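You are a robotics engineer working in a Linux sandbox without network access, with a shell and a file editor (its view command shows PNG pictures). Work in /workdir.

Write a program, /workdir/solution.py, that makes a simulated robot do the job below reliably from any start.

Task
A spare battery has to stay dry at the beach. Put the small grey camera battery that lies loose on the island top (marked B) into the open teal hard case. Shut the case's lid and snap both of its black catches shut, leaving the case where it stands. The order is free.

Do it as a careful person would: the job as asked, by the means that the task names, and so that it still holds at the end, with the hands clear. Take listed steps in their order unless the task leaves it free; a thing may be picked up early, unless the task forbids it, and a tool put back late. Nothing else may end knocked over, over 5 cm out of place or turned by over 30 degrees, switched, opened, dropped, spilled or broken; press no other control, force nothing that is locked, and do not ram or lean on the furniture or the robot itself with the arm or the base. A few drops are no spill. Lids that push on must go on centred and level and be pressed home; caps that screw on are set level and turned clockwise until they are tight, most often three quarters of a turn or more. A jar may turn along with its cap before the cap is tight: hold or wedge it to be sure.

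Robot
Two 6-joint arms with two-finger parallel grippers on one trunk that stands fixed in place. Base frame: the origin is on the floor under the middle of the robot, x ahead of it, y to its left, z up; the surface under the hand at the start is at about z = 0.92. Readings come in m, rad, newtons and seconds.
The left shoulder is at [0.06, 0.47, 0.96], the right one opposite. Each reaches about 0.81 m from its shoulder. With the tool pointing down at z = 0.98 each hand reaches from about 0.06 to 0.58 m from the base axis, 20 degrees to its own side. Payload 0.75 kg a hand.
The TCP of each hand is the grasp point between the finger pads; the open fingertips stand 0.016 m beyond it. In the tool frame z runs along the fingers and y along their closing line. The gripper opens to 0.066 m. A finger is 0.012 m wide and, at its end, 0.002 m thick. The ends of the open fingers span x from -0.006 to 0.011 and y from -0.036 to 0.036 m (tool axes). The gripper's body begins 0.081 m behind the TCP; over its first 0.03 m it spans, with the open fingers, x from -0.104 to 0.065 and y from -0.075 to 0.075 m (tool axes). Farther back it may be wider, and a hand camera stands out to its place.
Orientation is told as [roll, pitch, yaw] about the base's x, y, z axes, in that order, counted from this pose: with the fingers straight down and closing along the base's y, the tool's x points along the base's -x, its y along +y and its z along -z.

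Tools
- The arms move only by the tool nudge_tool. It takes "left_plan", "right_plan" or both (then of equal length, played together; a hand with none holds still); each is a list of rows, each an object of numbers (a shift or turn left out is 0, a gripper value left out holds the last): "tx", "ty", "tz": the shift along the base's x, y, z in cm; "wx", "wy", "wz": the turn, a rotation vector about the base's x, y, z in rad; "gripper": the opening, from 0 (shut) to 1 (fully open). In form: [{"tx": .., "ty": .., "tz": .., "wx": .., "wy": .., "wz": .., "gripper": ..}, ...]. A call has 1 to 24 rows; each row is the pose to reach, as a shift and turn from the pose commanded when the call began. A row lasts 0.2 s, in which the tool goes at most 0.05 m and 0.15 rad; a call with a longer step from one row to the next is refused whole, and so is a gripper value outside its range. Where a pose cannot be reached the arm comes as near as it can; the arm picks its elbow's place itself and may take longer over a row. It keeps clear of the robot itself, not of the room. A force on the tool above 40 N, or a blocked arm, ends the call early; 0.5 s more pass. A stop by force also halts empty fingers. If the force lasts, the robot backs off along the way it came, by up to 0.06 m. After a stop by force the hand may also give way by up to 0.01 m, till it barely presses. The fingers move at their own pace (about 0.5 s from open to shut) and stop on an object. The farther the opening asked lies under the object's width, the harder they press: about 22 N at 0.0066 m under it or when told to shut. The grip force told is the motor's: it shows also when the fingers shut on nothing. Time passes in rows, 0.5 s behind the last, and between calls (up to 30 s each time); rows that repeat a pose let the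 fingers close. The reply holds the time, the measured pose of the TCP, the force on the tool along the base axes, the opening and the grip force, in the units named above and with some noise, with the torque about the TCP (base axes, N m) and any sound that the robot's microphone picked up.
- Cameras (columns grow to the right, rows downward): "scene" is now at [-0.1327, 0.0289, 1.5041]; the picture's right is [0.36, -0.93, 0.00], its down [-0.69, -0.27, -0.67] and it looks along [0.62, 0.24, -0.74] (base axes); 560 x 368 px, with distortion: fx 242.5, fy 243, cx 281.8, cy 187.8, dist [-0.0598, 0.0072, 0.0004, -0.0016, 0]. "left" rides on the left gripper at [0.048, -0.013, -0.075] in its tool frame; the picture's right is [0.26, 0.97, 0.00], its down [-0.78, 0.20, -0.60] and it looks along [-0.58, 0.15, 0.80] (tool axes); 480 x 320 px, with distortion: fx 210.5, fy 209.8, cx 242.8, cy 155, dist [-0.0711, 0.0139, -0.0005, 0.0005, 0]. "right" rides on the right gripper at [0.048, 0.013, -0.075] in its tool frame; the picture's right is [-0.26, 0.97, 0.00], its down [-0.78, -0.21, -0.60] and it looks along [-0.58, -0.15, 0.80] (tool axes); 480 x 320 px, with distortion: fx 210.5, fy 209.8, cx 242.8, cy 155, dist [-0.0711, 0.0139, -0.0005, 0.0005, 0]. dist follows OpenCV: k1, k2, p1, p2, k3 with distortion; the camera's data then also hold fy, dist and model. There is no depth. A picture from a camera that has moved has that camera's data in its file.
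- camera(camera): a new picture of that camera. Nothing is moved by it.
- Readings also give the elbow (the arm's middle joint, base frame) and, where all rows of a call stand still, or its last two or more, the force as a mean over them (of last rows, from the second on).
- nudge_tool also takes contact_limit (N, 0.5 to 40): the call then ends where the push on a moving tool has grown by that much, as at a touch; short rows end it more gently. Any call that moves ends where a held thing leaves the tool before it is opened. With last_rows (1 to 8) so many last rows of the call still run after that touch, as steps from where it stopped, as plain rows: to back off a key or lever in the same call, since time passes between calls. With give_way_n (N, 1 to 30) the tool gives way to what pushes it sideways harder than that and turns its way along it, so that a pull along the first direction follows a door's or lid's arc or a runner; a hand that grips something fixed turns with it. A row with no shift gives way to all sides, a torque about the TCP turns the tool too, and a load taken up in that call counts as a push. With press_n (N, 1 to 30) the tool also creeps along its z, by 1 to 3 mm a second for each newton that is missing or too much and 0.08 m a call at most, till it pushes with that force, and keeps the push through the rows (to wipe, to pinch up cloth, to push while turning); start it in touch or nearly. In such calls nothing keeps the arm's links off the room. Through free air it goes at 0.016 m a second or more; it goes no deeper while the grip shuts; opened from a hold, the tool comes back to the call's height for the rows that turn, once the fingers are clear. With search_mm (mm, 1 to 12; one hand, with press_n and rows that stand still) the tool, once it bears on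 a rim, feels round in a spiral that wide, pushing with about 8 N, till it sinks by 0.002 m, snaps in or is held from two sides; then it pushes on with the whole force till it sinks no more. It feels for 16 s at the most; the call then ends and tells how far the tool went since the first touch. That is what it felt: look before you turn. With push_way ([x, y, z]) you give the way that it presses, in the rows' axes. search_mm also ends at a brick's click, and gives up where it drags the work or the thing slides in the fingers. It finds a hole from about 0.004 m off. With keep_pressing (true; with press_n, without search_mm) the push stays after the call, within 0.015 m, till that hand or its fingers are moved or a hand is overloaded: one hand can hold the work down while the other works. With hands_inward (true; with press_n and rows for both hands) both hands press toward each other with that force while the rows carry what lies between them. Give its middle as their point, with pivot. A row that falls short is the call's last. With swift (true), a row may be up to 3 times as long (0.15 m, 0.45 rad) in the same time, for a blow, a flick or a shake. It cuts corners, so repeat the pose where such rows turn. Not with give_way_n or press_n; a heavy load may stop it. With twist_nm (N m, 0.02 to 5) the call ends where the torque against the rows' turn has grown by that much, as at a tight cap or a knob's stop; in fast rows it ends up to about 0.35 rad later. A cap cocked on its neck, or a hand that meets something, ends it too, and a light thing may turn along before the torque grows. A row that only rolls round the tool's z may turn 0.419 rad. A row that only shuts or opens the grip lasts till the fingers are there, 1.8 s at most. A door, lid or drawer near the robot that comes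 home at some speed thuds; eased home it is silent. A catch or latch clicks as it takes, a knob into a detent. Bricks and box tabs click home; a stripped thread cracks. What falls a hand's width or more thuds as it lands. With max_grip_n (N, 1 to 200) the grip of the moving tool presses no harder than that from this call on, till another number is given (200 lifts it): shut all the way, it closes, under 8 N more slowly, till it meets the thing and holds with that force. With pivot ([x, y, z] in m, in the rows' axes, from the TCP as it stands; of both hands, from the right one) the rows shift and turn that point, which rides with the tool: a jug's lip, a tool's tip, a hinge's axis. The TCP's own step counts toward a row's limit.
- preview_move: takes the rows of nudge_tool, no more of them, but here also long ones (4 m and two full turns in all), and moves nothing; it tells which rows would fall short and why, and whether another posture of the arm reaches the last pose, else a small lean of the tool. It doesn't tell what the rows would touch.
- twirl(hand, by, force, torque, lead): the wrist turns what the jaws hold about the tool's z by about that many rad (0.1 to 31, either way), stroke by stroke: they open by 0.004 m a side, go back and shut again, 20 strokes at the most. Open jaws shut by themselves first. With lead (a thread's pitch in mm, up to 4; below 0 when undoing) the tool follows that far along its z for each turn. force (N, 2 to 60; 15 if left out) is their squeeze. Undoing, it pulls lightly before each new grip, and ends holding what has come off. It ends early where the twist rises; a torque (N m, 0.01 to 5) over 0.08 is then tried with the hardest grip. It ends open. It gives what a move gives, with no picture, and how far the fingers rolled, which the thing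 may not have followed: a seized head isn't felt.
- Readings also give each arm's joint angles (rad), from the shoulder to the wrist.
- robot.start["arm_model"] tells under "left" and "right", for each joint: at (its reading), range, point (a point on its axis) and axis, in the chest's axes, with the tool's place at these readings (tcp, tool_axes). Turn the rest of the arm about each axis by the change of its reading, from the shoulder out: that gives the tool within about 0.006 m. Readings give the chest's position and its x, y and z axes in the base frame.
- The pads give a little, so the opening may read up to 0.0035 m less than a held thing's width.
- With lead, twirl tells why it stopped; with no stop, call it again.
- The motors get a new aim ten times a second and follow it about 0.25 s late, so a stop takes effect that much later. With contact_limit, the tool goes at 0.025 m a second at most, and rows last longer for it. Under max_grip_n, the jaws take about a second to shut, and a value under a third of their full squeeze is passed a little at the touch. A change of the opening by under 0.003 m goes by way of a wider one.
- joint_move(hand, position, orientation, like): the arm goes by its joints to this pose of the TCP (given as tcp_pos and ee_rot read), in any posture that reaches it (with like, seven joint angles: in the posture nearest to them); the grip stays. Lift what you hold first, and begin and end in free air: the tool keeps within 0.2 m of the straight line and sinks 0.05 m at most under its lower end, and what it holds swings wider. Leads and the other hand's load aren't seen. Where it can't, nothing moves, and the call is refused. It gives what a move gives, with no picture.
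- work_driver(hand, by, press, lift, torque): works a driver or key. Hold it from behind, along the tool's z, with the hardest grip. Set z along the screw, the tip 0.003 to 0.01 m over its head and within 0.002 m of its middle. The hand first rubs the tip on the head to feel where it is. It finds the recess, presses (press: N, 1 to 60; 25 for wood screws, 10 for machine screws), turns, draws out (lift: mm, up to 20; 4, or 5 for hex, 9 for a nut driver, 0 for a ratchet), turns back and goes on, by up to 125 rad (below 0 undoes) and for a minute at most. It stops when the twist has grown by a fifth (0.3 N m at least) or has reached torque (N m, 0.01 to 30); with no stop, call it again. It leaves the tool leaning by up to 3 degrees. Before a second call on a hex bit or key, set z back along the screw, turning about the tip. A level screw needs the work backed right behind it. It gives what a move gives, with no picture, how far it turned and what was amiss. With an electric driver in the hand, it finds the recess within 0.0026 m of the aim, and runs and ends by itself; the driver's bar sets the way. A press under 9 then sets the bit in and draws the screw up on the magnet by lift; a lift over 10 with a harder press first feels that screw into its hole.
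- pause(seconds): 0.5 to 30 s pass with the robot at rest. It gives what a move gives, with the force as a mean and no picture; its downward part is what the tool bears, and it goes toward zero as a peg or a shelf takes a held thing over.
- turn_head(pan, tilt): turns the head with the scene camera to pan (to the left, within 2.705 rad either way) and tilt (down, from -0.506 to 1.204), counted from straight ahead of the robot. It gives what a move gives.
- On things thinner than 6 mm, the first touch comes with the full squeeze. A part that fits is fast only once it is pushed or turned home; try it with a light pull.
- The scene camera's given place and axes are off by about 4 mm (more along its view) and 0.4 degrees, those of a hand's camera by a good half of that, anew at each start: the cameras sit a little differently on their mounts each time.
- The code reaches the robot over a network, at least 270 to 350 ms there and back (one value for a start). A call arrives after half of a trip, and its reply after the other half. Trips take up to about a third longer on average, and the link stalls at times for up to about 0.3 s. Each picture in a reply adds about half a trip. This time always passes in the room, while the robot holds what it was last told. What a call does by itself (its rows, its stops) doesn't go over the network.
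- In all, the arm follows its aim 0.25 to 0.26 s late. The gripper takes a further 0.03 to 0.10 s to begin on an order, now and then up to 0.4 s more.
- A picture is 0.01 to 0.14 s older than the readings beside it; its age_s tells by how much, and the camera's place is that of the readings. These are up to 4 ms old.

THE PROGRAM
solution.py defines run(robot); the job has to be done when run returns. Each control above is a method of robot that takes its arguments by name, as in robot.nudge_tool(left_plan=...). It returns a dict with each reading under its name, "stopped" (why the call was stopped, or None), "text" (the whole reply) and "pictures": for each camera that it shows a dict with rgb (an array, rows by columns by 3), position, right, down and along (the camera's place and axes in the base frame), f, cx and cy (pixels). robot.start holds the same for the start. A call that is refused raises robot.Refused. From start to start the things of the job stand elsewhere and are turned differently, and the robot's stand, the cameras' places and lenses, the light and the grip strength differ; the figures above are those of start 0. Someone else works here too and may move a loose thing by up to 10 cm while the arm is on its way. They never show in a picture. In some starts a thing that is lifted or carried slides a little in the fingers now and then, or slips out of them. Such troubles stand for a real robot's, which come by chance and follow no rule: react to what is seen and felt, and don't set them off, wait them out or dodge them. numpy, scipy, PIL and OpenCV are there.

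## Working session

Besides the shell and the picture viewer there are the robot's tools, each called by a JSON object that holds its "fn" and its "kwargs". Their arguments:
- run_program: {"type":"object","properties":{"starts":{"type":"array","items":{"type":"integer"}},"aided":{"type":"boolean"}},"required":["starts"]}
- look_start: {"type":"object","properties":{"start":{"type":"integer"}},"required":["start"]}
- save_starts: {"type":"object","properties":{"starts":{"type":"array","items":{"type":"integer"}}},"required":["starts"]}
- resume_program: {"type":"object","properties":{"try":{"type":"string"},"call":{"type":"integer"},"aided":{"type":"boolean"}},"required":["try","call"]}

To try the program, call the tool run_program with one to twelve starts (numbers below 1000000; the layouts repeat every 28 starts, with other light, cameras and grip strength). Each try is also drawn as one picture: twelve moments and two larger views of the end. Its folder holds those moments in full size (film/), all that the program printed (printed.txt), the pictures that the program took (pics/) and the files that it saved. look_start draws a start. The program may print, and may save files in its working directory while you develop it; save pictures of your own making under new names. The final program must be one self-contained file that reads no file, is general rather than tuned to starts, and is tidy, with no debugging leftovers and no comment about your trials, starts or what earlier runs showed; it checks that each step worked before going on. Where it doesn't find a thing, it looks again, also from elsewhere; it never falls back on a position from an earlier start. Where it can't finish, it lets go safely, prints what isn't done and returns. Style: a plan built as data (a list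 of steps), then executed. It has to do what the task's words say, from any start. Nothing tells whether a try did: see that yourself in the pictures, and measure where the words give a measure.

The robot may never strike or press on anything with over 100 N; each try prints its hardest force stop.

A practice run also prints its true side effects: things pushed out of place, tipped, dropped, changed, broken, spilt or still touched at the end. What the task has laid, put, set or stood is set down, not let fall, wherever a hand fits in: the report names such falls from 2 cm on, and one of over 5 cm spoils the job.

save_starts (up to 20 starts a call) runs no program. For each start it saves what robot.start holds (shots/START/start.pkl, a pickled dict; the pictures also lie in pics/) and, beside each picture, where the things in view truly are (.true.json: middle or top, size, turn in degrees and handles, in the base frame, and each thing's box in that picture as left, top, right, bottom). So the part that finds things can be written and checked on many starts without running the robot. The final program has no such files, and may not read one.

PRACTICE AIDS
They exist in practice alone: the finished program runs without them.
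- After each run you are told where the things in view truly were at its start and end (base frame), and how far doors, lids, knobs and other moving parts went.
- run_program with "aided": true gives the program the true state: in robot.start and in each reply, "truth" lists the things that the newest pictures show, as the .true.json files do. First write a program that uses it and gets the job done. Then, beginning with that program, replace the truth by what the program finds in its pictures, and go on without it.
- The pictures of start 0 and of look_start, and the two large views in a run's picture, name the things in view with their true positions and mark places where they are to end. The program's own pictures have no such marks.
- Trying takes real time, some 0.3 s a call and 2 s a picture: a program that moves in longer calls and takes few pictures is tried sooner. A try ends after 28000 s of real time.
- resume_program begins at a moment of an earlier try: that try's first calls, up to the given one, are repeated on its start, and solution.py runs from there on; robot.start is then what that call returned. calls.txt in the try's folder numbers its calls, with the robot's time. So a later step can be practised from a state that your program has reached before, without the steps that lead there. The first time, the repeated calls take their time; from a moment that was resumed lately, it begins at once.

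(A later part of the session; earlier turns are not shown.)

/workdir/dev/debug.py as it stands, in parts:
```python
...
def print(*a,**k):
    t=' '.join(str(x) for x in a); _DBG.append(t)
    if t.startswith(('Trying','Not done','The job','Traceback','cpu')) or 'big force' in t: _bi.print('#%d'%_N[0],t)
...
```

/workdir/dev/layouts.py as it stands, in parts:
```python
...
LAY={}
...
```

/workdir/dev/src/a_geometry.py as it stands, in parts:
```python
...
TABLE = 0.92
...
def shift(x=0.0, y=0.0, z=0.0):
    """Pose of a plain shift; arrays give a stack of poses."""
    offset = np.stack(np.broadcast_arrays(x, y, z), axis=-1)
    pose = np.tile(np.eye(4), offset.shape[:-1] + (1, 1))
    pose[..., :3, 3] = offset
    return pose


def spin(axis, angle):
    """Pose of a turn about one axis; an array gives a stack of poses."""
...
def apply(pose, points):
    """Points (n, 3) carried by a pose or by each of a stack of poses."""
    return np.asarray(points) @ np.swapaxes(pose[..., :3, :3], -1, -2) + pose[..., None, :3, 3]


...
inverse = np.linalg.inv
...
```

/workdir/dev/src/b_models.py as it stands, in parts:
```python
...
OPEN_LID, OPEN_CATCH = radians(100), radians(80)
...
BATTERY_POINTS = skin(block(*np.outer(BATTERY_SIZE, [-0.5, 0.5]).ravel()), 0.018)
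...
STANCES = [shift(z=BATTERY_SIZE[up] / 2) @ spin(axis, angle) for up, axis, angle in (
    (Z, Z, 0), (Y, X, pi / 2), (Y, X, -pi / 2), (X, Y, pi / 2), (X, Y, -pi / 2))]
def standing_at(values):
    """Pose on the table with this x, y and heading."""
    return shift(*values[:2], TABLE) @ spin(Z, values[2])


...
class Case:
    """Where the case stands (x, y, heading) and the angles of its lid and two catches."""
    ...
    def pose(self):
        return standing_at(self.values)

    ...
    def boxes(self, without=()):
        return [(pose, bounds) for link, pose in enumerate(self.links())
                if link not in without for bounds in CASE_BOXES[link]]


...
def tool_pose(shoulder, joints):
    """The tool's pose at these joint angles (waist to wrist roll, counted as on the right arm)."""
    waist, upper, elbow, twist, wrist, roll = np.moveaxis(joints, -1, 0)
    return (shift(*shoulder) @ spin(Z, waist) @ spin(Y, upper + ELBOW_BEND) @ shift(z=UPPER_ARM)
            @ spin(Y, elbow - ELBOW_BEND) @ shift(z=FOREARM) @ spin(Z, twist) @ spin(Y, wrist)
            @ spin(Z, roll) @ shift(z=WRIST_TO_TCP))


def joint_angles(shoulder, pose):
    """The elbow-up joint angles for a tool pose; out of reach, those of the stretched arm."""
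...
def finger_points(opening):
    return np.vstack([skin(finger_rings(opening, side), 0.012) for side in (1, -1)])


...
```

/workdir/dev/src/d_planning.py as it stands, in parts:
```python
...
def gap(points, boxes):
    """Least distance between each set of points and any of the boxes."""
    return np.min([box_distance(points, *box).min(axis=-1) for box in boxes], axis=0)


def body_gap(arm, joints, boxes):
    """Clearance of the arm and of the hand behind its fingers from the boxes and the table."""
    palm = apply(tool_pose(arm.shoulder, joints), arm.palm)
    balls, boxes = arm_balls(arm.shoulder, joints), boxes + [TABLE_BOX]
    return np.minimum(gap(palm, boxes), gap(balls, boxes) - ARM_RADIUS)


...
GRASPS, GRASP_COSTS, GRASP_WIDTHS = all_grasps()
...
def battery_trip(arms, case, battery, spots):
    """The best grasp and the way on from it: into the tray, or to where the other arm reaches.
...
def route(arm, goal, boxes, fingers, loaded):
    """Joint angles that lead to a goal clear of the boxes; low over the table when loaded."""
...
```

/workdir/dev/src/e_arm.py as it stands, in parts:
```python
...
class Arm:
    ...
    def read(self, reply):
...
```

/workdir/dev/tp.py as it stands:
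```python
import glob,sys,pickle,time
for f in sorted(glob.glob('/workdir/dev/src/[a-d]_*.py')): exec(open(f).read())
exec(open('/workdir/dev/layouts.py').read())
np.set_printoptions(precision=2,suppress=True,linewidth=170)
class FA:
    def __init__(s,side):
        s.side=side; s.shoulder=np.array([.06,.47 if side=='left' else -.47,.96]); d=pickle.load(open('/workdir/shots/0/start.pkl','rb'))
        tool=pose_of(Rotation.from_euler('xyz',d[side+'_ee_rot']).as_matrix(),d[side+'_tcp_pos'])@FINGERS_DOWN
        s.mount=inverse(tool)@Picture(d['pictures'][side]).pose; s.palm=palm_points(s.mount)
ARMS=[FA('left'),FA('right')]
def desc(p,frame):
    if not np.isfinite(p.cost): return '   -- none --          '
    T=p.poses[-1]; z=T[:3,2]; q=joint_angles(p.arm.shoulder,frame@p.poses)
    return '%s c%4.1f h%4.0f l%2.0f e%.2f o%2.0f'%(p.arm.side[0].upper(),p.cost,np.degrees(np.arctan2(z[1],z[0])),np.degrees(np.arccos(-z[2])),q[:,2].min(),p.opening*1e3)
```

```bash
cd /workdir; cat dev/replay.py; cat dev/layouts.py | head -40; head -c 3000 runs/024_start8400/calls.txt; ls runs/024_start8400/pics | head -50; cat dev/debug.py
```

```text
import glob,sys,pickle,time
for f in sorted(glob.glob('/workdir/dev/src/[a-f]_*.py')): exec(open(f).read())
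sys.path.insert(0,'/workdir/dev'); from mont import mont,prep
np.set_printoptions(precision=1,suppress=True,linewidth=200)
def load(run):
    "list of dicts: one per case fit"
    LOG,FITS=pickle.load(open(run+'/log.pkl','rb')); byn={e[0]:e for e in LOG}; out=[]
    for n,v0,s0,v1,pose,mounts,widths,loads in FITS:
        while byn[n][1]!='camera': n-=1
        _,_,k,r,_=byn[n]; name=k['camera']; P=Picture(r['pictures'][name]); said=P.pose
        if name!='scene':
            i=int(name=='right'); sh=np.array([.06,.47-.94*i,.96]); part=Belief.JOINTS[name]
            last=next(byn[m][3] for m in range(n,0,-1) if 'left_tcp_pos' in byn[m][3])
            rd=joint_angles(sh,pose_of(Rotation.from_euler('xyz',last[name+'_ee_rot']).as_matrix(),last[name+'_tcp_pos'])@FINGERS_DOWN)
            rd=joint_angles(sh,pose@inverse(mounts[i]))-v1[part]
            P.pose_at=lambda v,sh=sh,rd=rd,part=part,m=mounts[i]: tool_pose(sh,rd+v[part])@m
            for side in (1,-1): P.hide(apply(said@inverse(mounts[i]),np.vstack(finger_rings(widths[i],side)[:2])),5)
            if loads[i] is not None: P.hide(apply(said@inverse(mounts[i])@loads[i],BATTERY_POINTS),12)
        else: P.pose_at=lambda v,said=said: said@moved(v[Belief.HEAD])
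        P.pose=pose; T={t['name']:t for t in (r.get('truth') or [])}
        out.append(dict(n=n,name=name,P=P,v0=v0,s0=s0,v=v1,T=T,run=run))
    return out
def draw(e,case=None,links=(0,1,2,3),scale=1):
    P=e['P']; case=case or Case(e['v'][:6]); im=prep(P.rgb[...,::-1].clip(0,255)); im[~P.clear]=im[~P.clear]*.7+np.array([40,0,0])
    im=cv2.resize(im,None,fx=scale,fy=scale,interpolation=cv2.INTER_CUBIC)
    o=Outline(P,case,links)
    if len(o.pixels):
      for p,a,t in zip(o.pixels,o.agreement(),o.is_teal): cv2.circle(im,tuple(int(x) for x in np.round((p+.5)*scale-.5)),1,((0,255,0) if t else (0,255,255)) if a else (0,0,255),-1)
    cv2.putText(im,'%s #%d %s'%(e['run'][-11:],e['n'],e['name']),(3,12),0,.4,(0,255,255),1); return im
def truecase(e):
    c=Case(e['v'][:6].copy())
    for k,nm in ((2,'left case catch'),(3,'right case catch')):
        if nm in e['T']: c=c.with_angle(k,radians(e['T'][nm]['now']))
    return c
import json,numpy as np
LAY={}
for s in range(28):
    if s==14: continue
    T={}
    for c in ['scene','left','right']:
        for t in json.load(open(f'/workdir/shots/{s}/pics/000_{c}.true.json'))['things']: T.setdefault(t['name'],t)
    c=T['hard case']; a=np.radians(c['yaw']-90); b=T['camera battery']
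    LAY[s]=dict(case=np.array([c['centre'][0]-.005*np.cos(a),c['centre'][1]-.005*np.sin(a),a]),bat=np.array([*b['centre'][:2],np.radians(b['yaw'])]),T=T)
1 2.6 s nudge_tool
2 4.4 s nudge_tool
3 6.8 s nudge_tool
4 7.8 s nudge_tool
5 8.1 s camera
6 8.8 s camera
7 10.3 s turn_head
8 10.6 s camera
9 27.4 s nudge_tool
10 30.9 s nudge_tool
11 31.2 s camera
12 33.8 s nudge_tool
13 35.0 s nudge_tool
14 35.4 s camera
15 38.0 s nudge_tool
16 39.0 s nudge_tool
17 40.2 s nudge_tool
18 41.5 s nudge_tool
19 43.2 s nudge_tool
20 44.7 s nudge_tool
21 46.4 s nudge_tool
22 47.8 s nudge_tool
23 50.8 s nudge_tool
24 51.8 s nudge_tool
25 53.2 s nudge_tool
26 54.5 s nudge_tool
27 55.6 s nudge_tool
28 57.2 s nudge_tool
29 58.4 s nudge_tool
30 62.2 s nudge_tool
31 65.0 s nudge_tool
32 65.3 s camera
33 81.0 s nudge_tool
34 84.2 s nudge_tool
35 84.6 s camera
36 87.1 s nudge_tool
37 88.3 s nudge_tool
38 88.6 s camera
39 91.0 s nudge_tool
40 92.4 s nudge_tool
41 93.8 s nudge_tool
42 95.1 s nudge_tool
43 96.2 s nudge_tool
44 97.6 s nudge_tool
45 103.9 s nudge_tool
46 108.1 s nudge_tool
47 108.5 s camera
48 115.3 s nudge_tool
49 120.0 s nudge_tool
50 121.2 s nudge_tool
51 122.4 s nudge_tool
52 123.4 s nudge_tool
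53 124.9 s nudge_tool
54 126.1 s nudge_tool
55 127.1 s nudge_tool
56 128.5 s nudge_tool
57 129.7 s nudge_tool
58 130.9 s nudge_tool
59 135.0 s nudge_tool
60 137.6 s nudge_tool
61 137.9 s camera
62 153.2 s nudge_tool
63 158.9 s nudge_tool
64 160.5 s nudge_tool
65 160.8 s camera
66 163.4 s nudge_tool
67 164.6 s nudge_tool
68 164.9 s camera
69 167.2 s nudge_tool
70 168.4 s nudge_tool
71 169.8 s nudge_tool
72 171.2 s nudge_tool
73 172.4 s nudge_tool
74 173.8 s nudge_tool
75 180.2 s nudge_tool
76 183.0 s nudge_tool
77 183.4 s camera
78 184.8 s nudge_tool
79 186.2 s nudge_tool
80 187.4 s nudge_tool
81 188.6 s nudge_tool
82 190.3 s nudge_tool
83 191.5 s nudge_tool
84 193.1 s nudge_tool
85 194.5 s nudge_tool
86 195.7 s nudge_tool
87 196.9 s nudge_tool
88 197.2 s camera
89 202.8 s nudge_tool
90 204.6 s nudge_tool
91 204.9 s camera
92 208.3 s nudge_tool
93 211.0 s nudge_tool
94 211.3 s camera
95 213.3 s nudge_tool
96 214.5 s nudge_tool
97 216.1 s nudge_tool
98 221.3 s nudge_tool
99 222.8 s nudge_tool
100 226.4 s nudge_tool
101 228.2 s nudge_tool
102 228.5 s camera
103 231.4 s nudge_tool
104 235.5 s nudge_tool
105 235.8 s camera
106 237.7 s nudge_tool
107 238.9 s nudge_tool
108 239.2 s camera
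109 241.0 s nudge_tool
110 242.2 s nudge_tool
111 243.5 s nudge_tool
112 244.9 s nudge_tool
113 246.3 s nudge_tool
114 247.7 s nudge_tool
115 248.9 s nudge_tool
116 250.3 s nudge_tool
117 251.4 s nudge_tool
118 252.8 s nudge_tool
119 253.1 s camera
120 258.2 s nudge_tool
121 258.5 s camera
122 260.4 s nudge_tool
123 261.7 s nudge_tool
124 263.0 s nudge_tool
125 263.3 s camera
126 265.1 s nudge_tool
127 266.4 s nudge_tool
128 267.6 s nudge_tool
129 268.9 s nudge_tool
130 270.1 s nudge_tool
131 271.7 s nudge_tool
132 272.8 s nudge_tool
133 274.2 s nudge_tool
134 275.3 s nudge_tool
135 276.9 s nudge_tool
136 278.7 s nudge_tool
137 279.9 s nudge_tool
138 280.2 s camera
139 287.0 s nudge_tool
140 287.4 s camera
141 289.0 s nudge_tool
142 290.3 s 000_left.json
000_left.png
000_right.json
000_right.png
000_scene.json
000_scene.png
006_left.json
006_left.png
007_right.json
007_right.png
009_scene.json
009_scene.png
013_left.json
013_left.png
017_left.json
017_left.png
040_scene.json
040_scene.png
044_left.json
044_left.png
048_left.json
048_left.png
060_left.json
060_left.png
078_scene.json
078_scene.png
083_left.json
083_left.png
087_left.json
087_left.png
098_left.json
098_left.png
110_left.json
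110_left.png
114_scene.json
114_scene.png
117_left.json
117_left.png
127_scene.json
127_scene.png
130_left.json
130_left.png
133_left.json
133_left.png
145_left.json
145_left.png
148_left.json
148_left.png
152_left.json
152_left.png


# ======================= dev only: logging wrapper
import pickle as _pk, time as _tm, traceback as _tb
np.set_printoptions(precision=1, suppress=True, linewidth=200)
import builtins as _bi
_DBG=[]
def print(*a,**k):
    t=' '.join(str(x) for x in a); _DBG.append(t)
    if t.startswith(('Trying','Not done','The job','Traceback','cpu')) or 'big force' in t: _bi.print('#%d'%_N[0],t)
_LOG=[]; _T={}; _N=[0]; _P=[None]
_STD=('time','left_tcp','left_ee','left_con','left_mom','left_grip','left_joint a','left_elbow','right_tcp','right_ee','right_con','right_mom','right_grip','right_joint a','right_elbow','chest','head','taken','left joints allow','right joints allow','left_mean','right_mean','stops so far')
_wrap=lambda a:(a+pi)%(2*pi)-pi
def _truth(r):
    tr=r.get('truth') or []
    if isinstance(tr,dict): tr=tr.get('things',[])
    for t in tr: _T[t['name']]=t
class _Rec:
    def __init__(s,r): s._r=r; s.start=r.start; s.Refused=r.Refused; _truth(r.start)
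    def __getattr__(s,n):
        f=getattr(s._r,n)
        def g(**k):
            r=f(**k); _N[0]+=1; _truth(r)
            ex=[l for l in r['text'].split('\n') if l and not l.startswith(_STD)]
            if ex and n!='camera': print('   #%d'%_N[0],n,ex)
            for h in ('left','right'):
                F=r.get(h+'_contact_force')
                if F is not None and np.linalg.norm(F)>33: print('   #%d big force'%_N[0],h,F)
            _LOG.append((_N[0],n,k,r,deepcopy(_P[0].belief.values) if _P[0] else None)); return r
        return g
def _st():
    p=_P[0]; c=p.case.values; s='case %.3f %.3f %.1f ang %s'%(c[0],c[1],np.degrees(_wrap(c[2])),np.degrees(c[3:]))
    if 'hard case' in _T:
        t=_T['hard case']; a=radians(t['yaw']-90); g=lambda k:_T[k]['now'] if k in _T else None
        s+=' err %s %.1f true %s %s %s'%((c[:2]-np.array(t['centre'][:2])+.005*np.array([np.cos(a),np.sin(a)]))*1e3,np.degrees(_wrap(c[2]-a)),g('hard case lid'),g('left case catch'),g('right case catch'))
    return s
def _patch(owner,name,after):
    f=owner[name] if isinstance(owner,dict) else getattr(owner,name)
    def g(*a,**k):
        r=f(*a,**k); after(r,*a,**k); return r
    if isinstance(owner,dict): owner[name]=g
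    else: setattr(owner,name,g)
_FITS=[]
_acc=Workplace.accept
def _accept(s,pic,fits,least):
    before=[a.pose for a in s.arms]; c0=s.case.pose; v0,s0=s.belief.values.copy(),s.belief.spread.copy()
    r=_acc(s,pic,fits,least)
    d=[(inverse(s.case.pose)@a.pose-inverse(c0)@b)[:3,3]*1e3 for a,b in zip(s.arms,before) if not a.parked]
    _FITS.append((_N[0],v0,s0,s.belief.values.copy(),pic.pose.copy(),[a.mount for a in s.arms],[a.width for a in s.arms],[None if a.grasp is None else inverse(GRASPS[a.grasp]) for a in s.arms]))
    print(' #%d fit q'%_N[0],[round(float(f[0]),2) for f in fits],'hand shift',*d,_st(),*['dq%s'%(s.belief.values[a.part]*1e3).round() for a in s.arms if not a.parked]); return r
Workplace.accept=_accept
_sb=Workplace.see_battery
def _see(s,pic,wanted,close=False):
    before=[a.pose for a in s.arms]; b0=s.battery; r=_sb(s,pic,wanted,close); b=s.battery
    d=[(a.pose[:3,3]-b[:3,3]-p[:3,3]+b0[:3,3])*1e3 for a,p in zip(s.arms,before) if not a.parked]
    t=_T.get('camera battery')
    print(' #%d battery'%_N[0],r,'stance',[i for i,x in enumerate(STANCES) if x is s.stance],'%.3f %.3f'%tuple(b[:2,3]),'hand shift',*d,'err %s %.0f tilt %s'%((b[:3,3]-t['centre'])*1e3,np.degrees(_wrap(s.belief.values[8]-radians(t['yaw']))),t.get('tilt')) if t else ''); return r
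Workplace.see_battery=_see
_G=globals()
_patch(_G,'find_label',lambda r,*a:print('   label %.2f'%r[0]))
_patch(_G,'catch_angle',lambda r,p,c,l:print('   catch',l,None if r is None else round(np.degrees(r))))
_patch(Arm,'glide',lambda r,s,pose,**k:print('   #%d glide %s err'%(_N[0],k),(s.pose-pose)[:3,3]*1e3))
_patch(Arm,'settle',lambda r,s,pose:print('   #%d settle err'%_N[0],(s.pose-pose)[:3,3]*1e3))
_patch(Arm,'grip',lambda r,s,o:print('   #%d grip %.3f -> %.4f %.0fN'%(_N[0],o,s.width,s.squeeze)))
_patch(Arm,'go_to',lambda r,s,goal,*a:print('   #%d go_to %s err'%(_N[0],s.side),(s.pose-tool_pose(s.shoulder,goal))[:3,3]*1e3))
_ap=Workplace.approach
def _approach(place,path,frame):
    if np.isfinite(path.cost):
        z=path.poses[-1][:3,2]; print('  path',path.arm.side,'cost %.1f heading %.0f lean %.0f open %.3f'%(path.cost,np.degrees(np.arctan2(z[1],z[0])),np.degrees(np.arccos(-z[2])),path.opening))
    return _ap(place,path,frame)
Workplace.approach=_approach
for _n in ('get_ready','move_battery','shut_lid','raise_catch','snap_catch','recover'):
    def _mk(f,n):
        def g(place):
            _P[0]=place; print('== #%d %s'%(_N[0],n)); return f(place)
        return g
    _G[_n]=_mk(_G[_n],_n)
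_run=run
def run(robot):
    t=_tm.process_time()
    try: _run(_Rec(robot))
    except SystemError: pass
    except Exception: print(_tb.format_exc())
    finally:
        _pk.dump((_LOG,_FITS),open('log.pkl','wb')); print('cpu %.0f'%(_tm.process_time()-t)); open('dbg.txt','w').write('\n'.join(_DBG)+'\n')
_patch(_G,'shows_in_tray',lambda r,*a:print('   in tray',r))
```

```bash
cd /workdir; cat dev/src/a_geometry.py dev/src/b_models.py
```

```text
"""Put the spare camera battery into the hard case, shut the lid and snap both catches.

The case and the battery are found by fitting models of them to the pictures. Each move is
chosen from many hand poses by reach and clearance, aimed with the hand's own camera, and
checked afterwards. Poses are 4 x 4 matrices in the base frame; units are m, rad and N.
"""
from contextlib import suppress
from copy import deepcopy
from dataclasses import dataclass
from functools import cache
from itertools import product
from math import pi, radians

import cv2
import numpy as np
from scipy import ndimage
from scipy.optimize import minimize
from scipy.spatial import ConvexHull
from scipy.spatial.transform import Rotation

X, Y, Z = 0, 1, 2
TABLE = 0.92


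class Setback(Exception):
    """A step did not go as planned; the message says how."""


# ---------------------------------------------------------------------------- geometry

def shift(x=0.0, y=0.0, z=0.0):
    """Pose of a plain shift; arrays give a stack of poses."""
    offset = np.stack(np.broadcast_arrays(x, y, z), axis=-1)
    pose = np.tile(np.eye(4), offset.shape[:-1] + (1, 1))
    pose[..., :3, 3] = offset
    return pose


def spin(axis, angle):
    """Pose of a turn about one axis; an array gives a stack of poses."""
    pose = np.tile(np.eye(4), np.shape(angle) + (1, 1))
    i, j = (axis + 1) % 3, (axis + 2) % 3
    pose[..., i, i] = pose[..., j, j] = np.cos(angle)
    pose[..., j, i] = np.sin(angle)
    pose[..., i, j] = -np.sin(angle)
    return pose


def pose_of(rotation, position):
    pose = np.eye(4)
    pose[:3, :3], pose[:3, 3] = rotation, position
    return pose


def apply(pose, points):
    """Points (n, 3) carried by a pose or by each of a stack of poses."""
    return np.asarray(points) @ np.swapaxes(pose[..., :3, :3], -1, -2) + pose[..., None, :3, 3]


def difference(start, end):
    """Shift and rotation vector from one pose to another, along the base's axes."""
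    turn = Rotation.from_matrix(end[..., :3, :3] @ np.swapaxes(start[..., :3, :3], -1, -2))
    return end[..., :3, 3] - start[..., :3, 3], turn.as_rotvec()


def apart(start, end):
    return np.linalg.norm(end[:3, 3] - start[:3, 3])


def unit(vectors):
    return vectors / (np.linalg.norm(vectors, axis=-1, keepdims=True) + 1e-12)


def grid(*values):
    """Every combination of the given values, as one array for each argument."""
    return np.array(list(product(*values)), dtype=float).T


def degrees_from(first, last, step):
    return np.radians(np.arange(first, last + 1e-6, step))


inverse = np.linalg.inv
FINGERS_DOWN = spin(Y, pi)


def leaning(heading, lean, roll=0.0):
    """Tool axes with the fingers leaning toward a heading, then rolled about themselves."""
    return spin(Z, heading) @ spin(Y, -lean) @ FINGERS_DOWN @ spin(Z, roll)


def ring(x0, x1, y0, y1, z, radius=0.0, inset=0.0):
    """Corners of a level rectangle, rounded if a radius is given."""
    middles = [(x1 - radius, y1 - radius), (x0 + radius, y1 - radius),
               (x0 + radius, y0 + radius), (x1 - radius, y0 + radius)]
    arc = np.linspace(0, pi / 2, 4 if radius else 1)
    return np.array([(x + (radius - inset) * np.cos(a), y + (radius - inset) * np.sin(a), z)
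                     for k, (x, y) in enumerate(middles) for a in arc + k * pi / 2])


def block(x0, x1, y0, y1, z0, z1):
    return [ring(x0, x1, y0, y1, z0), ring(x0, x1, y0, y1, z1)]


def edge_dots(rings, spacing):
    """Dots along the edges of a solid made of stacked rings, and the edges' directions."""
    edges = [pair for r in rings for pair in zip(r, np.roll(r, -1, axis=0))]
    edges += [pair for low, high in zip(rings, rings[1:]) for pair in zip(low, high)]
    dots, ways = [], []
    for a, b in edges:
        count = max(1, round(np.linalg.norm(b - a) / spacing))
        dots += [a + (b - a) * (k + 0.5) / count for k in range(count)]
        ways += [unit(b - a)] * count
    return np.array(dots), np.array(ways)


def skin(rings, spacing):
    """Corners and edge dots of a solid: the points that stand for it in clearance checks."""
    return np.vstack(rings + [edge_dots(rings, spacing)[0]])


class Piece:
    """A convex solid of one colour that rides on one link of a thing."""

    def __init__(self, link, colour, rings):
        self.link, self.colour, self.corners = link, colour, np.vstack(rings)
        self.faces = np.unique(ConvexHull(self.corners).equations.round(7), axis=0)
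        self.dots, self.ways = edge_dots(rings, 0.003)

    def first_hit(self, origin, rays):
        """How far each ray goes until it enters the piece; infinite where it misses."""
        slope = rays @ self.faces[:, :3].T + 1e-12
        reach = -(self.faces[:, :3] @ origin + self.faces[:, 3]) / slope
        enter = np.where(slope < 0, reach, 0.0).max(axis=1)
        leave = np.where(slope > 0, reach, np.inf).min(axis=1)
        return np.where(enter < leave, enter, np.inf)


def box_distance(points, pose, bounds):
    """Distance from points to a box (x0, x1, y0, y1, z0, z1) at a pose; below 0 inside."""
    local = (points - pose[:3, 3]) @ pose[:3, :3]
    beyond = np.maximum(np.array(bounds[::2]) - local, local - np.array(bounds[1::2]))
    return np.linalg.norm(np.maximum(beyond, 0), axis=-1) + np.minimum(beyond.max(axis=-1), 0)


# ---------------------------------------------------------------------------- the things
# The case's own frame stands on the table under the tray's middle, with x toward the catches.

NOTHING, TEAL, BLACK = 0, 1, 2
TRAY, LID = 0, 1
CATCHES = (2, 3)
CATCH_Y = {2: -0.055, 3: 0.055}
HINGE = shift(-0.068, 0, 0.05)
CATCH_PIVOT = shift(0.0705, 0, 0.028)
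LID_LENGTH, LID_THICKNESS, LID_TOP = 0.132, 0.015, 0.065
TRAY_FLOOR = 0.004
CATCH_LENGTH, CATCH_BACK = 0.046, 0.007
OPEN_LID, OPEN_CATCH = radians(100), radians(80)
LID_FALLS = radians(70)  # above this angle, the hinge holds the lid where it is put

CASE_PIECES = [
    Piece(TRAY, TEAL, [ring(-0.0646, 0.0646, -0.0996, 0.0996, z, 0.012, inset)
                       for z, inset in ((0, 0.003), (0.003, 0), (0.049, 0))]),
    Piece(LID, TEAL, [ring(0.003, LID_LENGTH, -0.0996, 0.0996, z, 0.005, inset)
                      for z, inset in ((0.002, 0), (0.012, 0), (0.0142, 0.002))]),
    Piece(LID, BLACK, block(0.0084, 0.1255, -0.094, 0.094, 0.0014, 0.004)),
    Piece(LID, TEAL, block(0.13, 0.147, -0.018, 0.018, 0.005, 0.010))]
for _link, _y in CATCH_Y.items():
    CASE_PIECES += [
        Piece(LID, TEAL, block(0.13, 0.139, _y - 0.013, _y + 0.013, 0.001, 0.007)),
        Piece(TRAY, TEAL, block(0.06, 0.075, _y - 0.020, _y - 0.015, 0.022, 0.034)),
        Piece(TRAY, TEAL, block(0.06, 0.075, _y + 0.015, _y + 0.020, 0.022, 0.034)),
        Piece(_link, BLACK, block(0.003, 0.0065, -0.014, 0.014, -0.003, 0.0335)),
        Piece(_link, BLACK, block(-0.0045, 0.0065, -0.014, 0.014, 0.0302, 0.0335)),
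        Piece(_link, BLACK, block(0.0035, 0.0065, -0.010, 0.010, 0.0335, CATCH_LENGTH))]

CASE_BOXES = {
    TRAY: [(-0.067, -0.060, -0.1, 0.1, 0, 0.05), (0.060, 0.065, -0.1, 0.1, 0, 0.05),
           (-0.065, 0.065, -0.1, -0.095, 0, 0.05), (-0.065, 0.065, 0.095, 0.1, 0, 0.05)],
    LID: [(0, LID_LENGTH, -0.1, 0.1, 0, LID_THICKNESS), (0.13, 0.139, -0.068, 0.068, 0, 0.007),
          (0.13, 0.147, -0.018, 0.018, 0.005, 0.010)],
    **{link: [(-0.004, CATCH_BACK, -0.014, 0.014, -0.003, CATCH_LENGTH)] for link in CATCHES}}

TABLE_BOX = (shift(z=TABLE), (-2, 2, -2, 2, -1, 0))
BATTERY_SIZE = np.array([0.052, 0.036, 0.018])
BATTERY_POINTS = skin(block(*np.outer(BATTERY_SIZE, [-0.5, 0.5]).ravel()), 0.018)
LABEL = shift(z=BATTERY_SIZE[Z] / 2)
# The ways the battery can rest on the table: flat, on a long edge, or on an end.
STANCES = [shift(z=BATTERY_SIZE[up] / 2) @ spin(axis, angle) for up, axis, angle in (
    (Z, Z, 0), (Y, X, pi / 2), (Y, X, -pi / 2), (X, Y, pi / 2), (X, Y, -pi / 2))]


def standing_at(values):
    """Pose on the table with this x, y and heading."""
    return shift(*values[:2], TABLE) @ spin(Z, values[2])


@dataclass
class Case:
    """Where the case stands (x, y, heading) and the angles of its lid and two catches."""
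    values: np.ndarray

    @property
    def pose(self):
        return standing_at(self.values)

    def angle(self, link):
        return self.values[2 + link]

    def with_angle(self, link, angle):
        values = self.values.copy()
        values[2 + link] = angle
        return Case(values)

    def links(self):
        tray = self.pose
        return [tray, tray @ HINGE @ spin(Y, -self.angle(LID))] + [
            tray @ shift(y=CATCH_Y[link]) @ CATCH_PIVOT @ spin(Y, self.angle(link))
            for link in CATCHES]

    def boxes(self, without=()):
        return [(pose, bounds) for link, pose in enumerate(self.links())
                if link not in without for bounds in CASE_BOXES[link]]


# ---------------------------------------------------------------------------- the robot's body

UPPER_ARM, FOREARM, WRIST_TO_TCP, ELBOW_BEND = 0.3059, 0.3, 0.1997, 0.196
JOINT_LOW = np.array([-2.0, -1.7, 0.47, -2.95, 0.15, -2.95])
JOINT_HIGH = np.array([2.0, 1.15, 2.9, 2.95, 2.15, 2.95])
FULL_OPENING = 0.066
TIP = np.array([0.0037, 0.0, 0.0157])


def tool_pose(shoulder, joints):
    """The tool's pose at these joint angles (waist to wrist roll, counted as on the right arm)."""
    waist, upper, elbow, twist, wrist, roll = np.moveaxis(joints, -1, 0)
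    return (shift(*shoulder) @ spin(Z, waist) @ spin(Y, upper + ELBOW_BEND) @ shift(z=UPPER_ARM)
            @ spin(Y, elbow - ELBOW_BEND) @ shift(z=FOREARM) @ spin(Z, twist) @ spin(Y, wrist)
            @ spin(Z, roll) @ shift(z=WRIST_TO_TCP))


def joint_angles(shoulder, pose):
    """The elbow-up joint angles for a tool pose; out of reach, those of the stretched arm."""
    to_wrist = pose[..., :3, 3] - WRIST_TO_TCP * pose[..., :3, 2] - shoulder
    x, y, z = np.moveaxis(to_wrist, -1, 0)
    cosine = (x * x + y * y + z * z - UPPER_ARM ** 2 - FOREARM ** 2) / (2 * UPPER_ARM * FOREARM)
    bend, waist = np.arccos(np.clip(cosine, -1, 1)), np.arctan2(y, x)
    upper = np.arctan2(np.hypot(x, y), z) - np.arctan2(FOREARM * np.sin(bend),
                                                       UPPER_ARM + FOREARM * np.cos(bend))
    rest = spin(Y, -upper - bend) @ spin(Z, -waist) @ pose
    return np.stack([waist, upper - ELBOW_BEND, bend + ELBOW_BEND,
                     np.arctan2(rest[..., 1, 2], rest[..., 0, 2]),
                     np.arccos(np.clip(rest[..., 2, 2], -1, 1)),
                     np.arctan2(rest[..., 2, 1], -rest[..., 2, 0])], axis=-1)


def arm_balls(shoulder, joints):
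    """Middles of the balls, ARM_RADIUS wide, that stand for the upper arm and the forearm."""
    waist, upper, elbow = np.moveaxis(joints, -1, 0)[:3]
    root = shift(*shoulder) @ spin(Z, waist) @ spin(Y, upper + ELBOW_BEND)
    bent = root @ shift(z=UPPER_ARM) @ spin(Y, elbow - ELBOW_BEND)
    return np.concatenate([apply(root, np.outer([0.2, 0.25], [0, 0, 1])),
                           apply(bent, np.outer(np.linspace(0, FOREARM, 11), [0, 0, 1]))], axis=-2)


ARM_RADIUS = 0.035


def finger_rings(opening, side):
    """Cross sections of one finger in the tool frame, from its tip to its root."""
    sections = ((0.0157, -0.0013, 0.0088, 0, 0.0015), (-0.06, -0.0245, 0.026, 0.005, 0.032),
                (-0.081, -0.022, 0.022, 0.003, 0.03))
    return [ring(x0, x1, side * (opening / 2 + y0), side * (opening / 2 + y1), z)
            for z, x0, x1, y0, y1 in sections]


def finger_points(opening):
    return np.vstack([skin(finger_rings(opening, side), 0.012) for side in (1, -1)])


def palm_points(camera):
    """Rail, motor, wrist link, the mount on the tool's -x side, and the hand camera."""
    blocks = (block(-0.023, 0.023, -0.075, 0.075, -0.111, -0.081),
              block(-0.04, 0.022, -0.035, 0.035, -0.2, -0.111),
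              [ring(-0.112, -0.06, -0.025, 0.025, -0.104), ring(-0.1, -0.04, -0.025, 0.025, -0.15)])
    housing = apply(camera, skin(block(-0.011, 0.011, -0.011, 0.011, -0.022, 0), 0.02))
    return np.vstack([skin(rings, 0.025) for rings in blocks] + [housing])
```

```bash
cd /workdir; nproc; cat > dev/rt.py <<'EOF'
# route robustness: lifted battery -> above the tray
exec(open('/workdir/dev/tp.py').read())
import sys
rng=np.random.default_rng(int(sys.argv[1])); N=int(sys.argv[2])
lays=[int(a) for a in sys.argv[3:]] or list(LAY)
for s in lays:
    L=LAY[s]; res=[]
    for k in range(N):
        for a in ARMS: a.tried=[]
        case=Case(np.r_[L['case']+rng.normal(size=3)*[.004,.004,.02],OPEN_LID,OPEN_CATCH,OPEN_CATCH])
        bat=standing_at(L['bat']+rng.normal(size=3)*[.004,.004,.04])@STANCES[0]
        g,path,to_tray=battery_trip(ARMS,case,bat,np.zeros((0,3)))
        if g is None: res.append('h'); continue
        arm=path.arm
        case2=Case(case.values+rng.normal(size=6)*[.002,.002,.01,0.01,0,0])
        bat2=shift(*rng.normal(size=3)*[.004,.004,.002])@bat
        arm.joints=joint_angles(arm.shoulder,shift(z=.03)@bat2@GRASPS[g])
        goal=joint_angles(arm.shoulder,case2.pose@path.poses[0])
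        fingers=np.vstack([finger_points(GRASP_WIDTHS[g]),apply(inverse(GRASPS[g]),BATTERY_POINTS)])
        try:
            c=route(arm,goal,case2.boxes(),fingers,True)
            js=np.concatenate([np.linspace(a,b,30) for a,b in zip([arm.joints,*c[:-1]],c)])
            T=tool_pose(arm.shoulder,js); cl=np.minimum(gap(apply(T,fingers),case2.boxes()),body_gap(arm,js,case2.boxes()))
            res.append('%s%.0f/%.0f'%(arm.side[0],100*(T[:,2,3].max()-TABLE),1e3*cl.min()))
        except Setback: res.append('FAIL')
    print(s,*res,flush=True)
EOF
for i in 0 1 2 3; do (timeout 550 python3 dev/rt.py $i 5 $(seq $((i*7)) $((i*7+6)) | grep -v '^14$') > /tmp/rt$i.txt 2>&1 &) ; done; sleep 150; cat /tmp/rt?.txt
```

```text
2
0 l24/21 l24/24 l25/25 l25/27 l25/22
1 r11/33 r11/33 r10/32 r11/33 r11/33
2 l13/50 l13/47 l13/46 l13/50 l13/46
3 r14/24 r13/26 r13/28 r14/25 r14/34
4 l13/33 l13/33 l13/39 l13/39 l13/39
5 h h h h h
6 r13/24 r13/24 r13/27 r13/26 r13/18
7 h h h h h
8 h h h h h
9 r12/39 r12/40 r12/38 r12/39 r12/39
10 r13/42 r11/32 r11/33 r11/32 r11/32
11 h h h h h
12 r13/28 r13/28 r13/29 r10/24 r13/29
13 h h h h h
15 h h h h h
16 l13/25 l13/20 l13/22 l13/22 l14/19
17 l13/38 l13/36 l13/36 l13/37 l13/36
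18 r11/34 r11/34 r11/34 r11/34 r11/33
19 r11/35 r10/26 r11/27 r10/24 r11/27
20 h l24/19 h h h
21 h h h h h
22 h h h h h
23 r11/29 r11/33 r11/33 r11/31 r11/33
24 r11/36 r11/35 r11/36 r12/37 r11/36
25 l13/51 l13/51 l13/51 l13/44 l13/51
26 h h h h h
27 r13/38 r13/26 r13/38 r13/38 r13/36
```

```bash
cd /workdir; cat > dev/rt2.py <<'EOF'
exec(open('/workdir/dev/tp.py').read())
import sys
rng=np.random.default_rng(1)
L=LAY[0]; print(L['case'],L['bat'])
for k in range(6):
    for a in ARMS: a.tried=[]
    case=Case(np.r_[L['case']+rng.normal(size=3)*[.004,.004,.02],OPEN_LID,OPEN_CATCH,OPEN_CATCH])
    bat=standing_at(L['bat']+rng.normal(size=3)*[.004,.004,.04])@STANCES[0]
    g,path,to_tray=battery_trip(ARMS,case,bat,np.zeros((0,3)))
    arm=path.arm; print(g,desc(path,case.pose),(case.pose@path.poses[0])[:3,3])
    res=[]
    for j in range(12):
        case2=Case(case.values+rng.normal(size=6)*[.003,.003,.01,0.01,0,0])
        bat2=shift(*rng.normal(size=3)*[.008,.008,.003])@bat@spin(Z,rng.normal()*.05)
        arm.joints=joint_angles(arm.shoulder,shift(z=.03)@bat2@GRASPS[g])+rng.normal(size=6)*.01
        goal=joint_angles(arm.shoulder,case2.pose@path.poses[0])
        fingers=np.vstack([finger_points(GRASP_WIDTHS[g]),apply(inverse(GRASPS[g]),BATTERY_POINTS)])
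        try:
            c=route(arm,goal,case2.boxes(),fingers,True)
            js=np.concatenate([np.linspace(a,b,30) for a,b in zip([arm.joints,*c[:-1]],c)])
            T=tool_pose(arm.shoulder,js); cl=np.minimum(gap(apply(T,fingers),case2.boxes()),body_gap(arm,js,case2.boxes()))
            res.append('%.0f/%.0f'%(100*(T[:,2,3].max()-TABLE),1e3*cl.min()))
        except Setback: res.append('FAIL')
    print(*res,arm.joints,goal,flush=True)
EOF
timeout 550 python3 dev/rt2.py
```

```text
[0.54 0.23 0.42] [ 0.34 -0.07  1.34]
2 L c 2.4 h-135 l15 e0.84 o52 [0.54 0.27 1.02]
24/23 24/18 24/21 24/23 24/23 25/23 25/23 25/21 24/21 24/20 24/21 24/20 [-0.98  0.58  1.09 -0.4   1.09 -2.29] [-0.29  0.57  0.89 -0.26  1.69 -1.54]
13 L c 2.3 h-145 l15 e0.73 o52 [0.54 0.26 1.02]
24/24 24/25 25/27 24/24 26/30 24/25 26/29 24/24 25/26 26/28 25/29 24/25 [-0.99  0.6   1.09 -0.28  1.   -2.58] [-0.31  0.66  0.74 -0.26  1.79 -1.43]
13 L c 2.4 h-160 l15 e0.72 o52 [0.52 0.26 1.02]
25/20 24/22 24/21 24/21 24/21 24/21 25/24 24/20 24/20 24/23 24/21 24/20 [-1.    0.62  1.04 -0.35  1.04 -2.43] [-0.34  0.66  0.73 -0.24  1.86 -1.16]
13 L c 1.9 h-160 l15 e0.78 o52 [0.51 0.25 1.02]
24/17 24/18 25/15 24/16 24/16 24/19 24/18 24/20 24/19 24/19 24/17 24/16 [-1.    0.61  1.1  -0.31  1.   -2.46] [-0.37  0.64  0.77 -0.24  1.84 -1.17]
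13 L c 1.9 h-145 l15 e0.78 o52 [0.53 0.27 1.02]
24/24 24/24 26/31 24/26 24/26 24/25 25/25 26/25 25/27 25/28 25/26 26/29 [-1.02  0.64  1.03 -0.28  1.02 -2.56] [-0.29  0.64  0.77 -0.26  1.78 -1.41]
2 L c 2.6 h-135 l15 e0.81 o52 [0.54 0.27 1.02]
25/22 25/19 24/20 24/20 25/21 24/23 25/20 25/24 24/22 24/22 24/18 24/24 [-0.93  0.67  0.9  -0.46  1.28 -2.1 ] [-0.31  0.6   0.85 -0.26  1.71 -1.55]
```

View /workdir/runs/024_start8400/film.png

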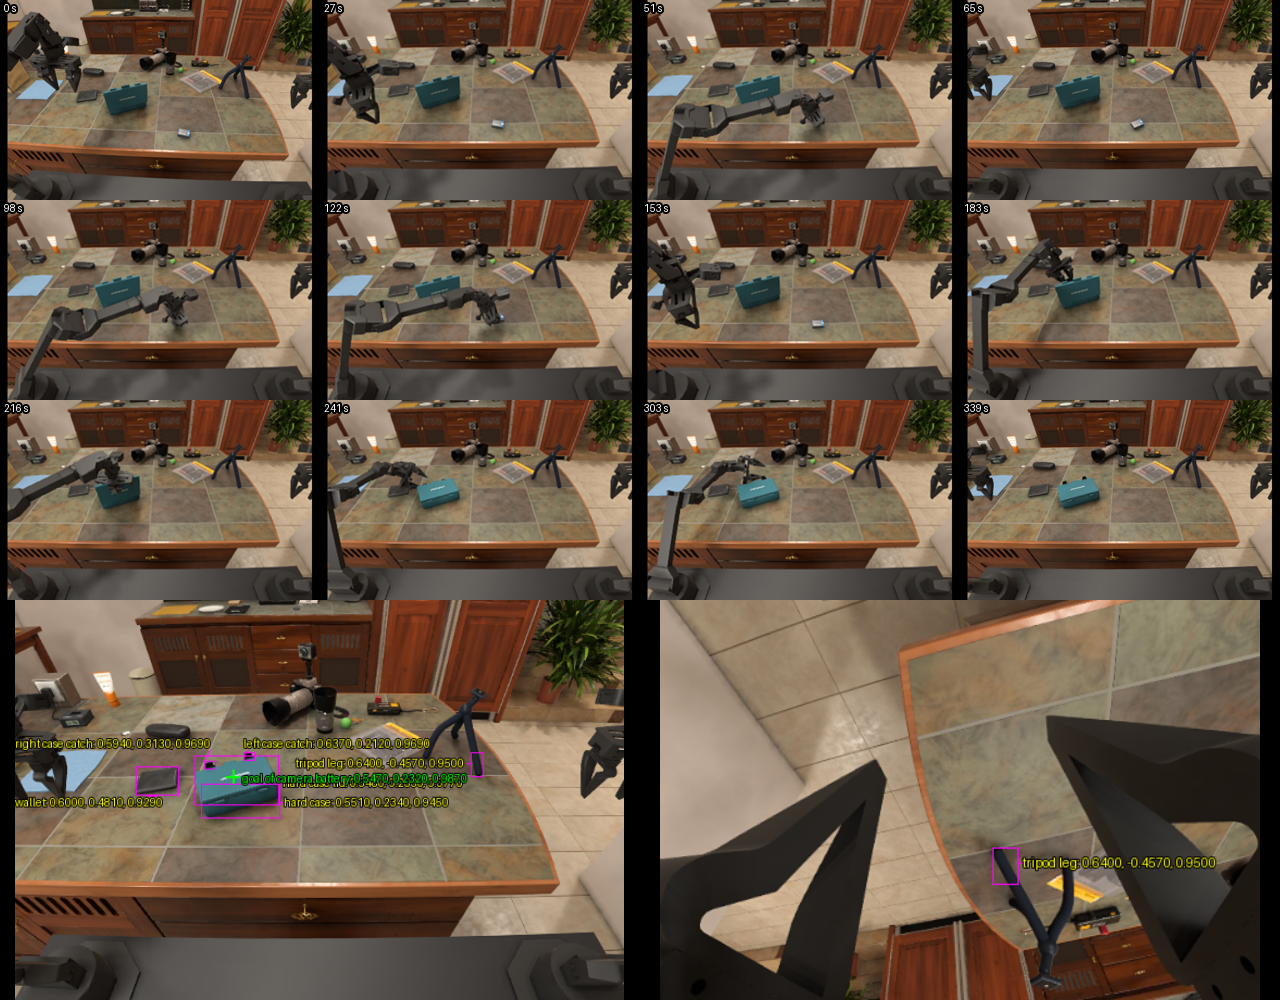

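```bash
cd /workdir; cat > dev/rt3.py <<'EOF'
exec(open('/workdir/dev/tp.py').read())
import sys
rng=np.random.default_rng(int(sys.argv[1])); out=[]
L=LAY[0]
for k in range(int(sys.argv[2])):
    for a in ARMS: a.tried=[]
    case=Case(np.r_[L['case']+rng.normal(size=3)*[.008,.008,.03],OPEN_LID+rng.normal()*.04,OPEN_CATCH,OPEN_CATCH])
    bat=standing_at(L['bat']+rng.normal(size=3)*[.006,.006,.05])@STANCES[0]
    g,path,to_tray=battery_trip(ARMS,case,bat,np.zeros((0,3)))
    if g is None: print('none'); continue
    arm=path.arm; res=[]
    for j in range(4):
        case2=Case(case.values+rng.normal(size=6)*[.002,.002,.01,0.01,0,0])
        bat2=shift(*rng.normal(size=3)*[.008,.008,.003])@bat@spin(Z,rng.normal()*.05)
        arm.joints=joint_angles(arm.shoulder,shift(z=.03)@bat2@GRASPS[g])+rng.normal(size=6)*.01
        goal=joint_angles(arm.shoulder,case2.pose@path.poses[0])
        fingers=np.vstack([finger_points(GRASP_WIDTHS[g]),apply(inverse(GRASPS[g]),BATTERY_POINTS)])
        try:
            c=route(arm,goal,case2.boxes(),fingers,True)
            js=np.concatenate([np.linspace(a,b,30) for a,b in zip([arm.joints,*c[:-1]],c)])
            T=tool_pose(arm.shoulder,js); cl=np.minimum(gap(apply(T,fingers),case2.boxes()),body_gap(arm,js,case2.boxes()))
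            res.append('%.0f/%.0f'%(100*(T[:,2,3].max()-TABLE),1e3*cl.min()))
        except Setback: res.append('FAIL')
        out.append((arm.side,arm.joints,goal,case2.values,g,res[-1]))
    print(g,desc(path,case.pose),*res,flush=True)
pickle.dump(out,open('/tmp/rt3_%s.pkl'%sys.argv[1],'wb'))
EOF
timeout 550 python3 dev/rt3.py 1 20 > /tmp/a.txt & timeout 550 python3 dev/rt3.py 2 20 > /tmp/b.txt; wait; cat /tmp/a.txt /tmp/b.txt
```

```text
13 L c 2.3 h-145 l15 e0.73 o52 24/23 26/23 24/23 26/21
13 L c 2.1 h-160 l15 e0.75 o52 24/22 24/24 24/22 24/20
2 L c 2.4 h-135 l15 e0.85 o52 25/19 25/20 25/24 25/23
2 L c 2.4 h-135 l15 e0.85 o52 25/18 25/16 25/18 25/18
2 L c 1.9 h-150 l15 e0.78 o52 24/25 24/24 24/23 25/23
2 L c 2.3 h-135 l15 e0.86 o52 24/25 24/25 24/24 25/22
2 L c 2.9 h-135 l15 e0.75 o52 24/25 24/26 24/25 24/26
13 L c 1.3 h-145 l15 e0.90 o52 25/20 25/20 25/21 25/21
2 L c 2.6 h-135 l15 e0.79 o52 24/29 24/27 24/30 24/28
13 L c 2.1 h-160 l15 e0.75 o52 24/21 24/21 24/20 24/18
2 L c 1.5 h-150 l15 e0.85 o52 25/29 25/28 25/29 25/26
52 L c 3.4 h-135 l30 e0.77 o52 FAIL FAIL FAIL FAIL
2 L c 2.6 h-135 l15 e0.79 o52 25/21 24/22 24/25 24/21
13 L c 1.4 h-145 l15 e0.86 o52 25/26 25/28 25/27 24/26
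2 L c 2.6 h-135 l15 e0.80 o52 24/15 25/21 24/21 24/17
2 L c 3.3 h-135 l15 e0.73 o52 24/21 24/18 24/20 24/20
52 L c 3.8 h-120 l15 e0.82 o52 25/23 25/22 24/22 25/25
2 L c 2.4 h-135 l15 e0.87 o52 25/20 25/16 25/15 24/19
52 L c 2.9 h-135 l30 e0.86 o52 FAIL FAIL FAIL FAIL
2 L c 3.2 h-135 l15 e0.72 o52 24/24 24/25 25/20 24/22
13 L c 2.7 h-145 l15 e0.69 o52 26/18 24/20 24/18 24/18
2 L c 2.4 h-135 l15 e0.83 o52 24/22 24/22 24/21 25/22
2 L c 2.3 h-135 l15 e0.84 o52 24/22 24/25 24/23 24/23
52 L c 3.0 h-135 l30 e0.83 o52 FAIL FAIL FAIL FAIL
2 L c 2.6 h-135 l15 e0.84 o52 24/15 25/15 25/15 30/12
2 L c 2.8 h-135 l15 e0.77 o52 24/24 24/22 24/20 24/22
52 L c 2.1 h-135 l15 e0.82 o52 24/27 25/35 24/28 24/27
52 L c 3.6 h-135 l30 e0.75 o52 FAIL FAIL FAIL FAIL
2 L c 2.3 h-135 l15 e0.85 o52 24/26 24/26 24/27 24/26
13 L c 1.5 h-160 l15 e0.82 o52 25/20 24/20 25/18 24/20
2 L c 1.8 h-150 l15 e0.80 o52 24/26 24/25 25/31 24/25
2 L c 2.9 h-135 l15 e0.82 o52 30/12 30/11 30/11 FAIL
52 L c 3.5 h-120 l15 e0.84 o52 25/27 24/25 25/27 25/28
52 L c 2.8 h-135 l30 e0.87 o52 FAIL FAIL FAIL FAIL
2 L c 2.6 h-135 l15 e0.80 o52 24/27 24/27 24/27 24/26
2 L c 2.3 h-135 l15 e0.85 o52 24/25 24/23 24/22 24/23
2 L c 2.2 h-135 l15 e0.88 o52 25/24 25/22 25/18 25/19
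2 L c 2.2 h-135 l15 e0.84 o52 24/27 24/28 24/28 24/28
2 L c 3.0 h-135 l15 e0.78 o52 24/17 24/15 30/14 30/14
13 L c 2.3 h-145 l15 e0.72 o52 26/23 26/20 26/21 24/22
```

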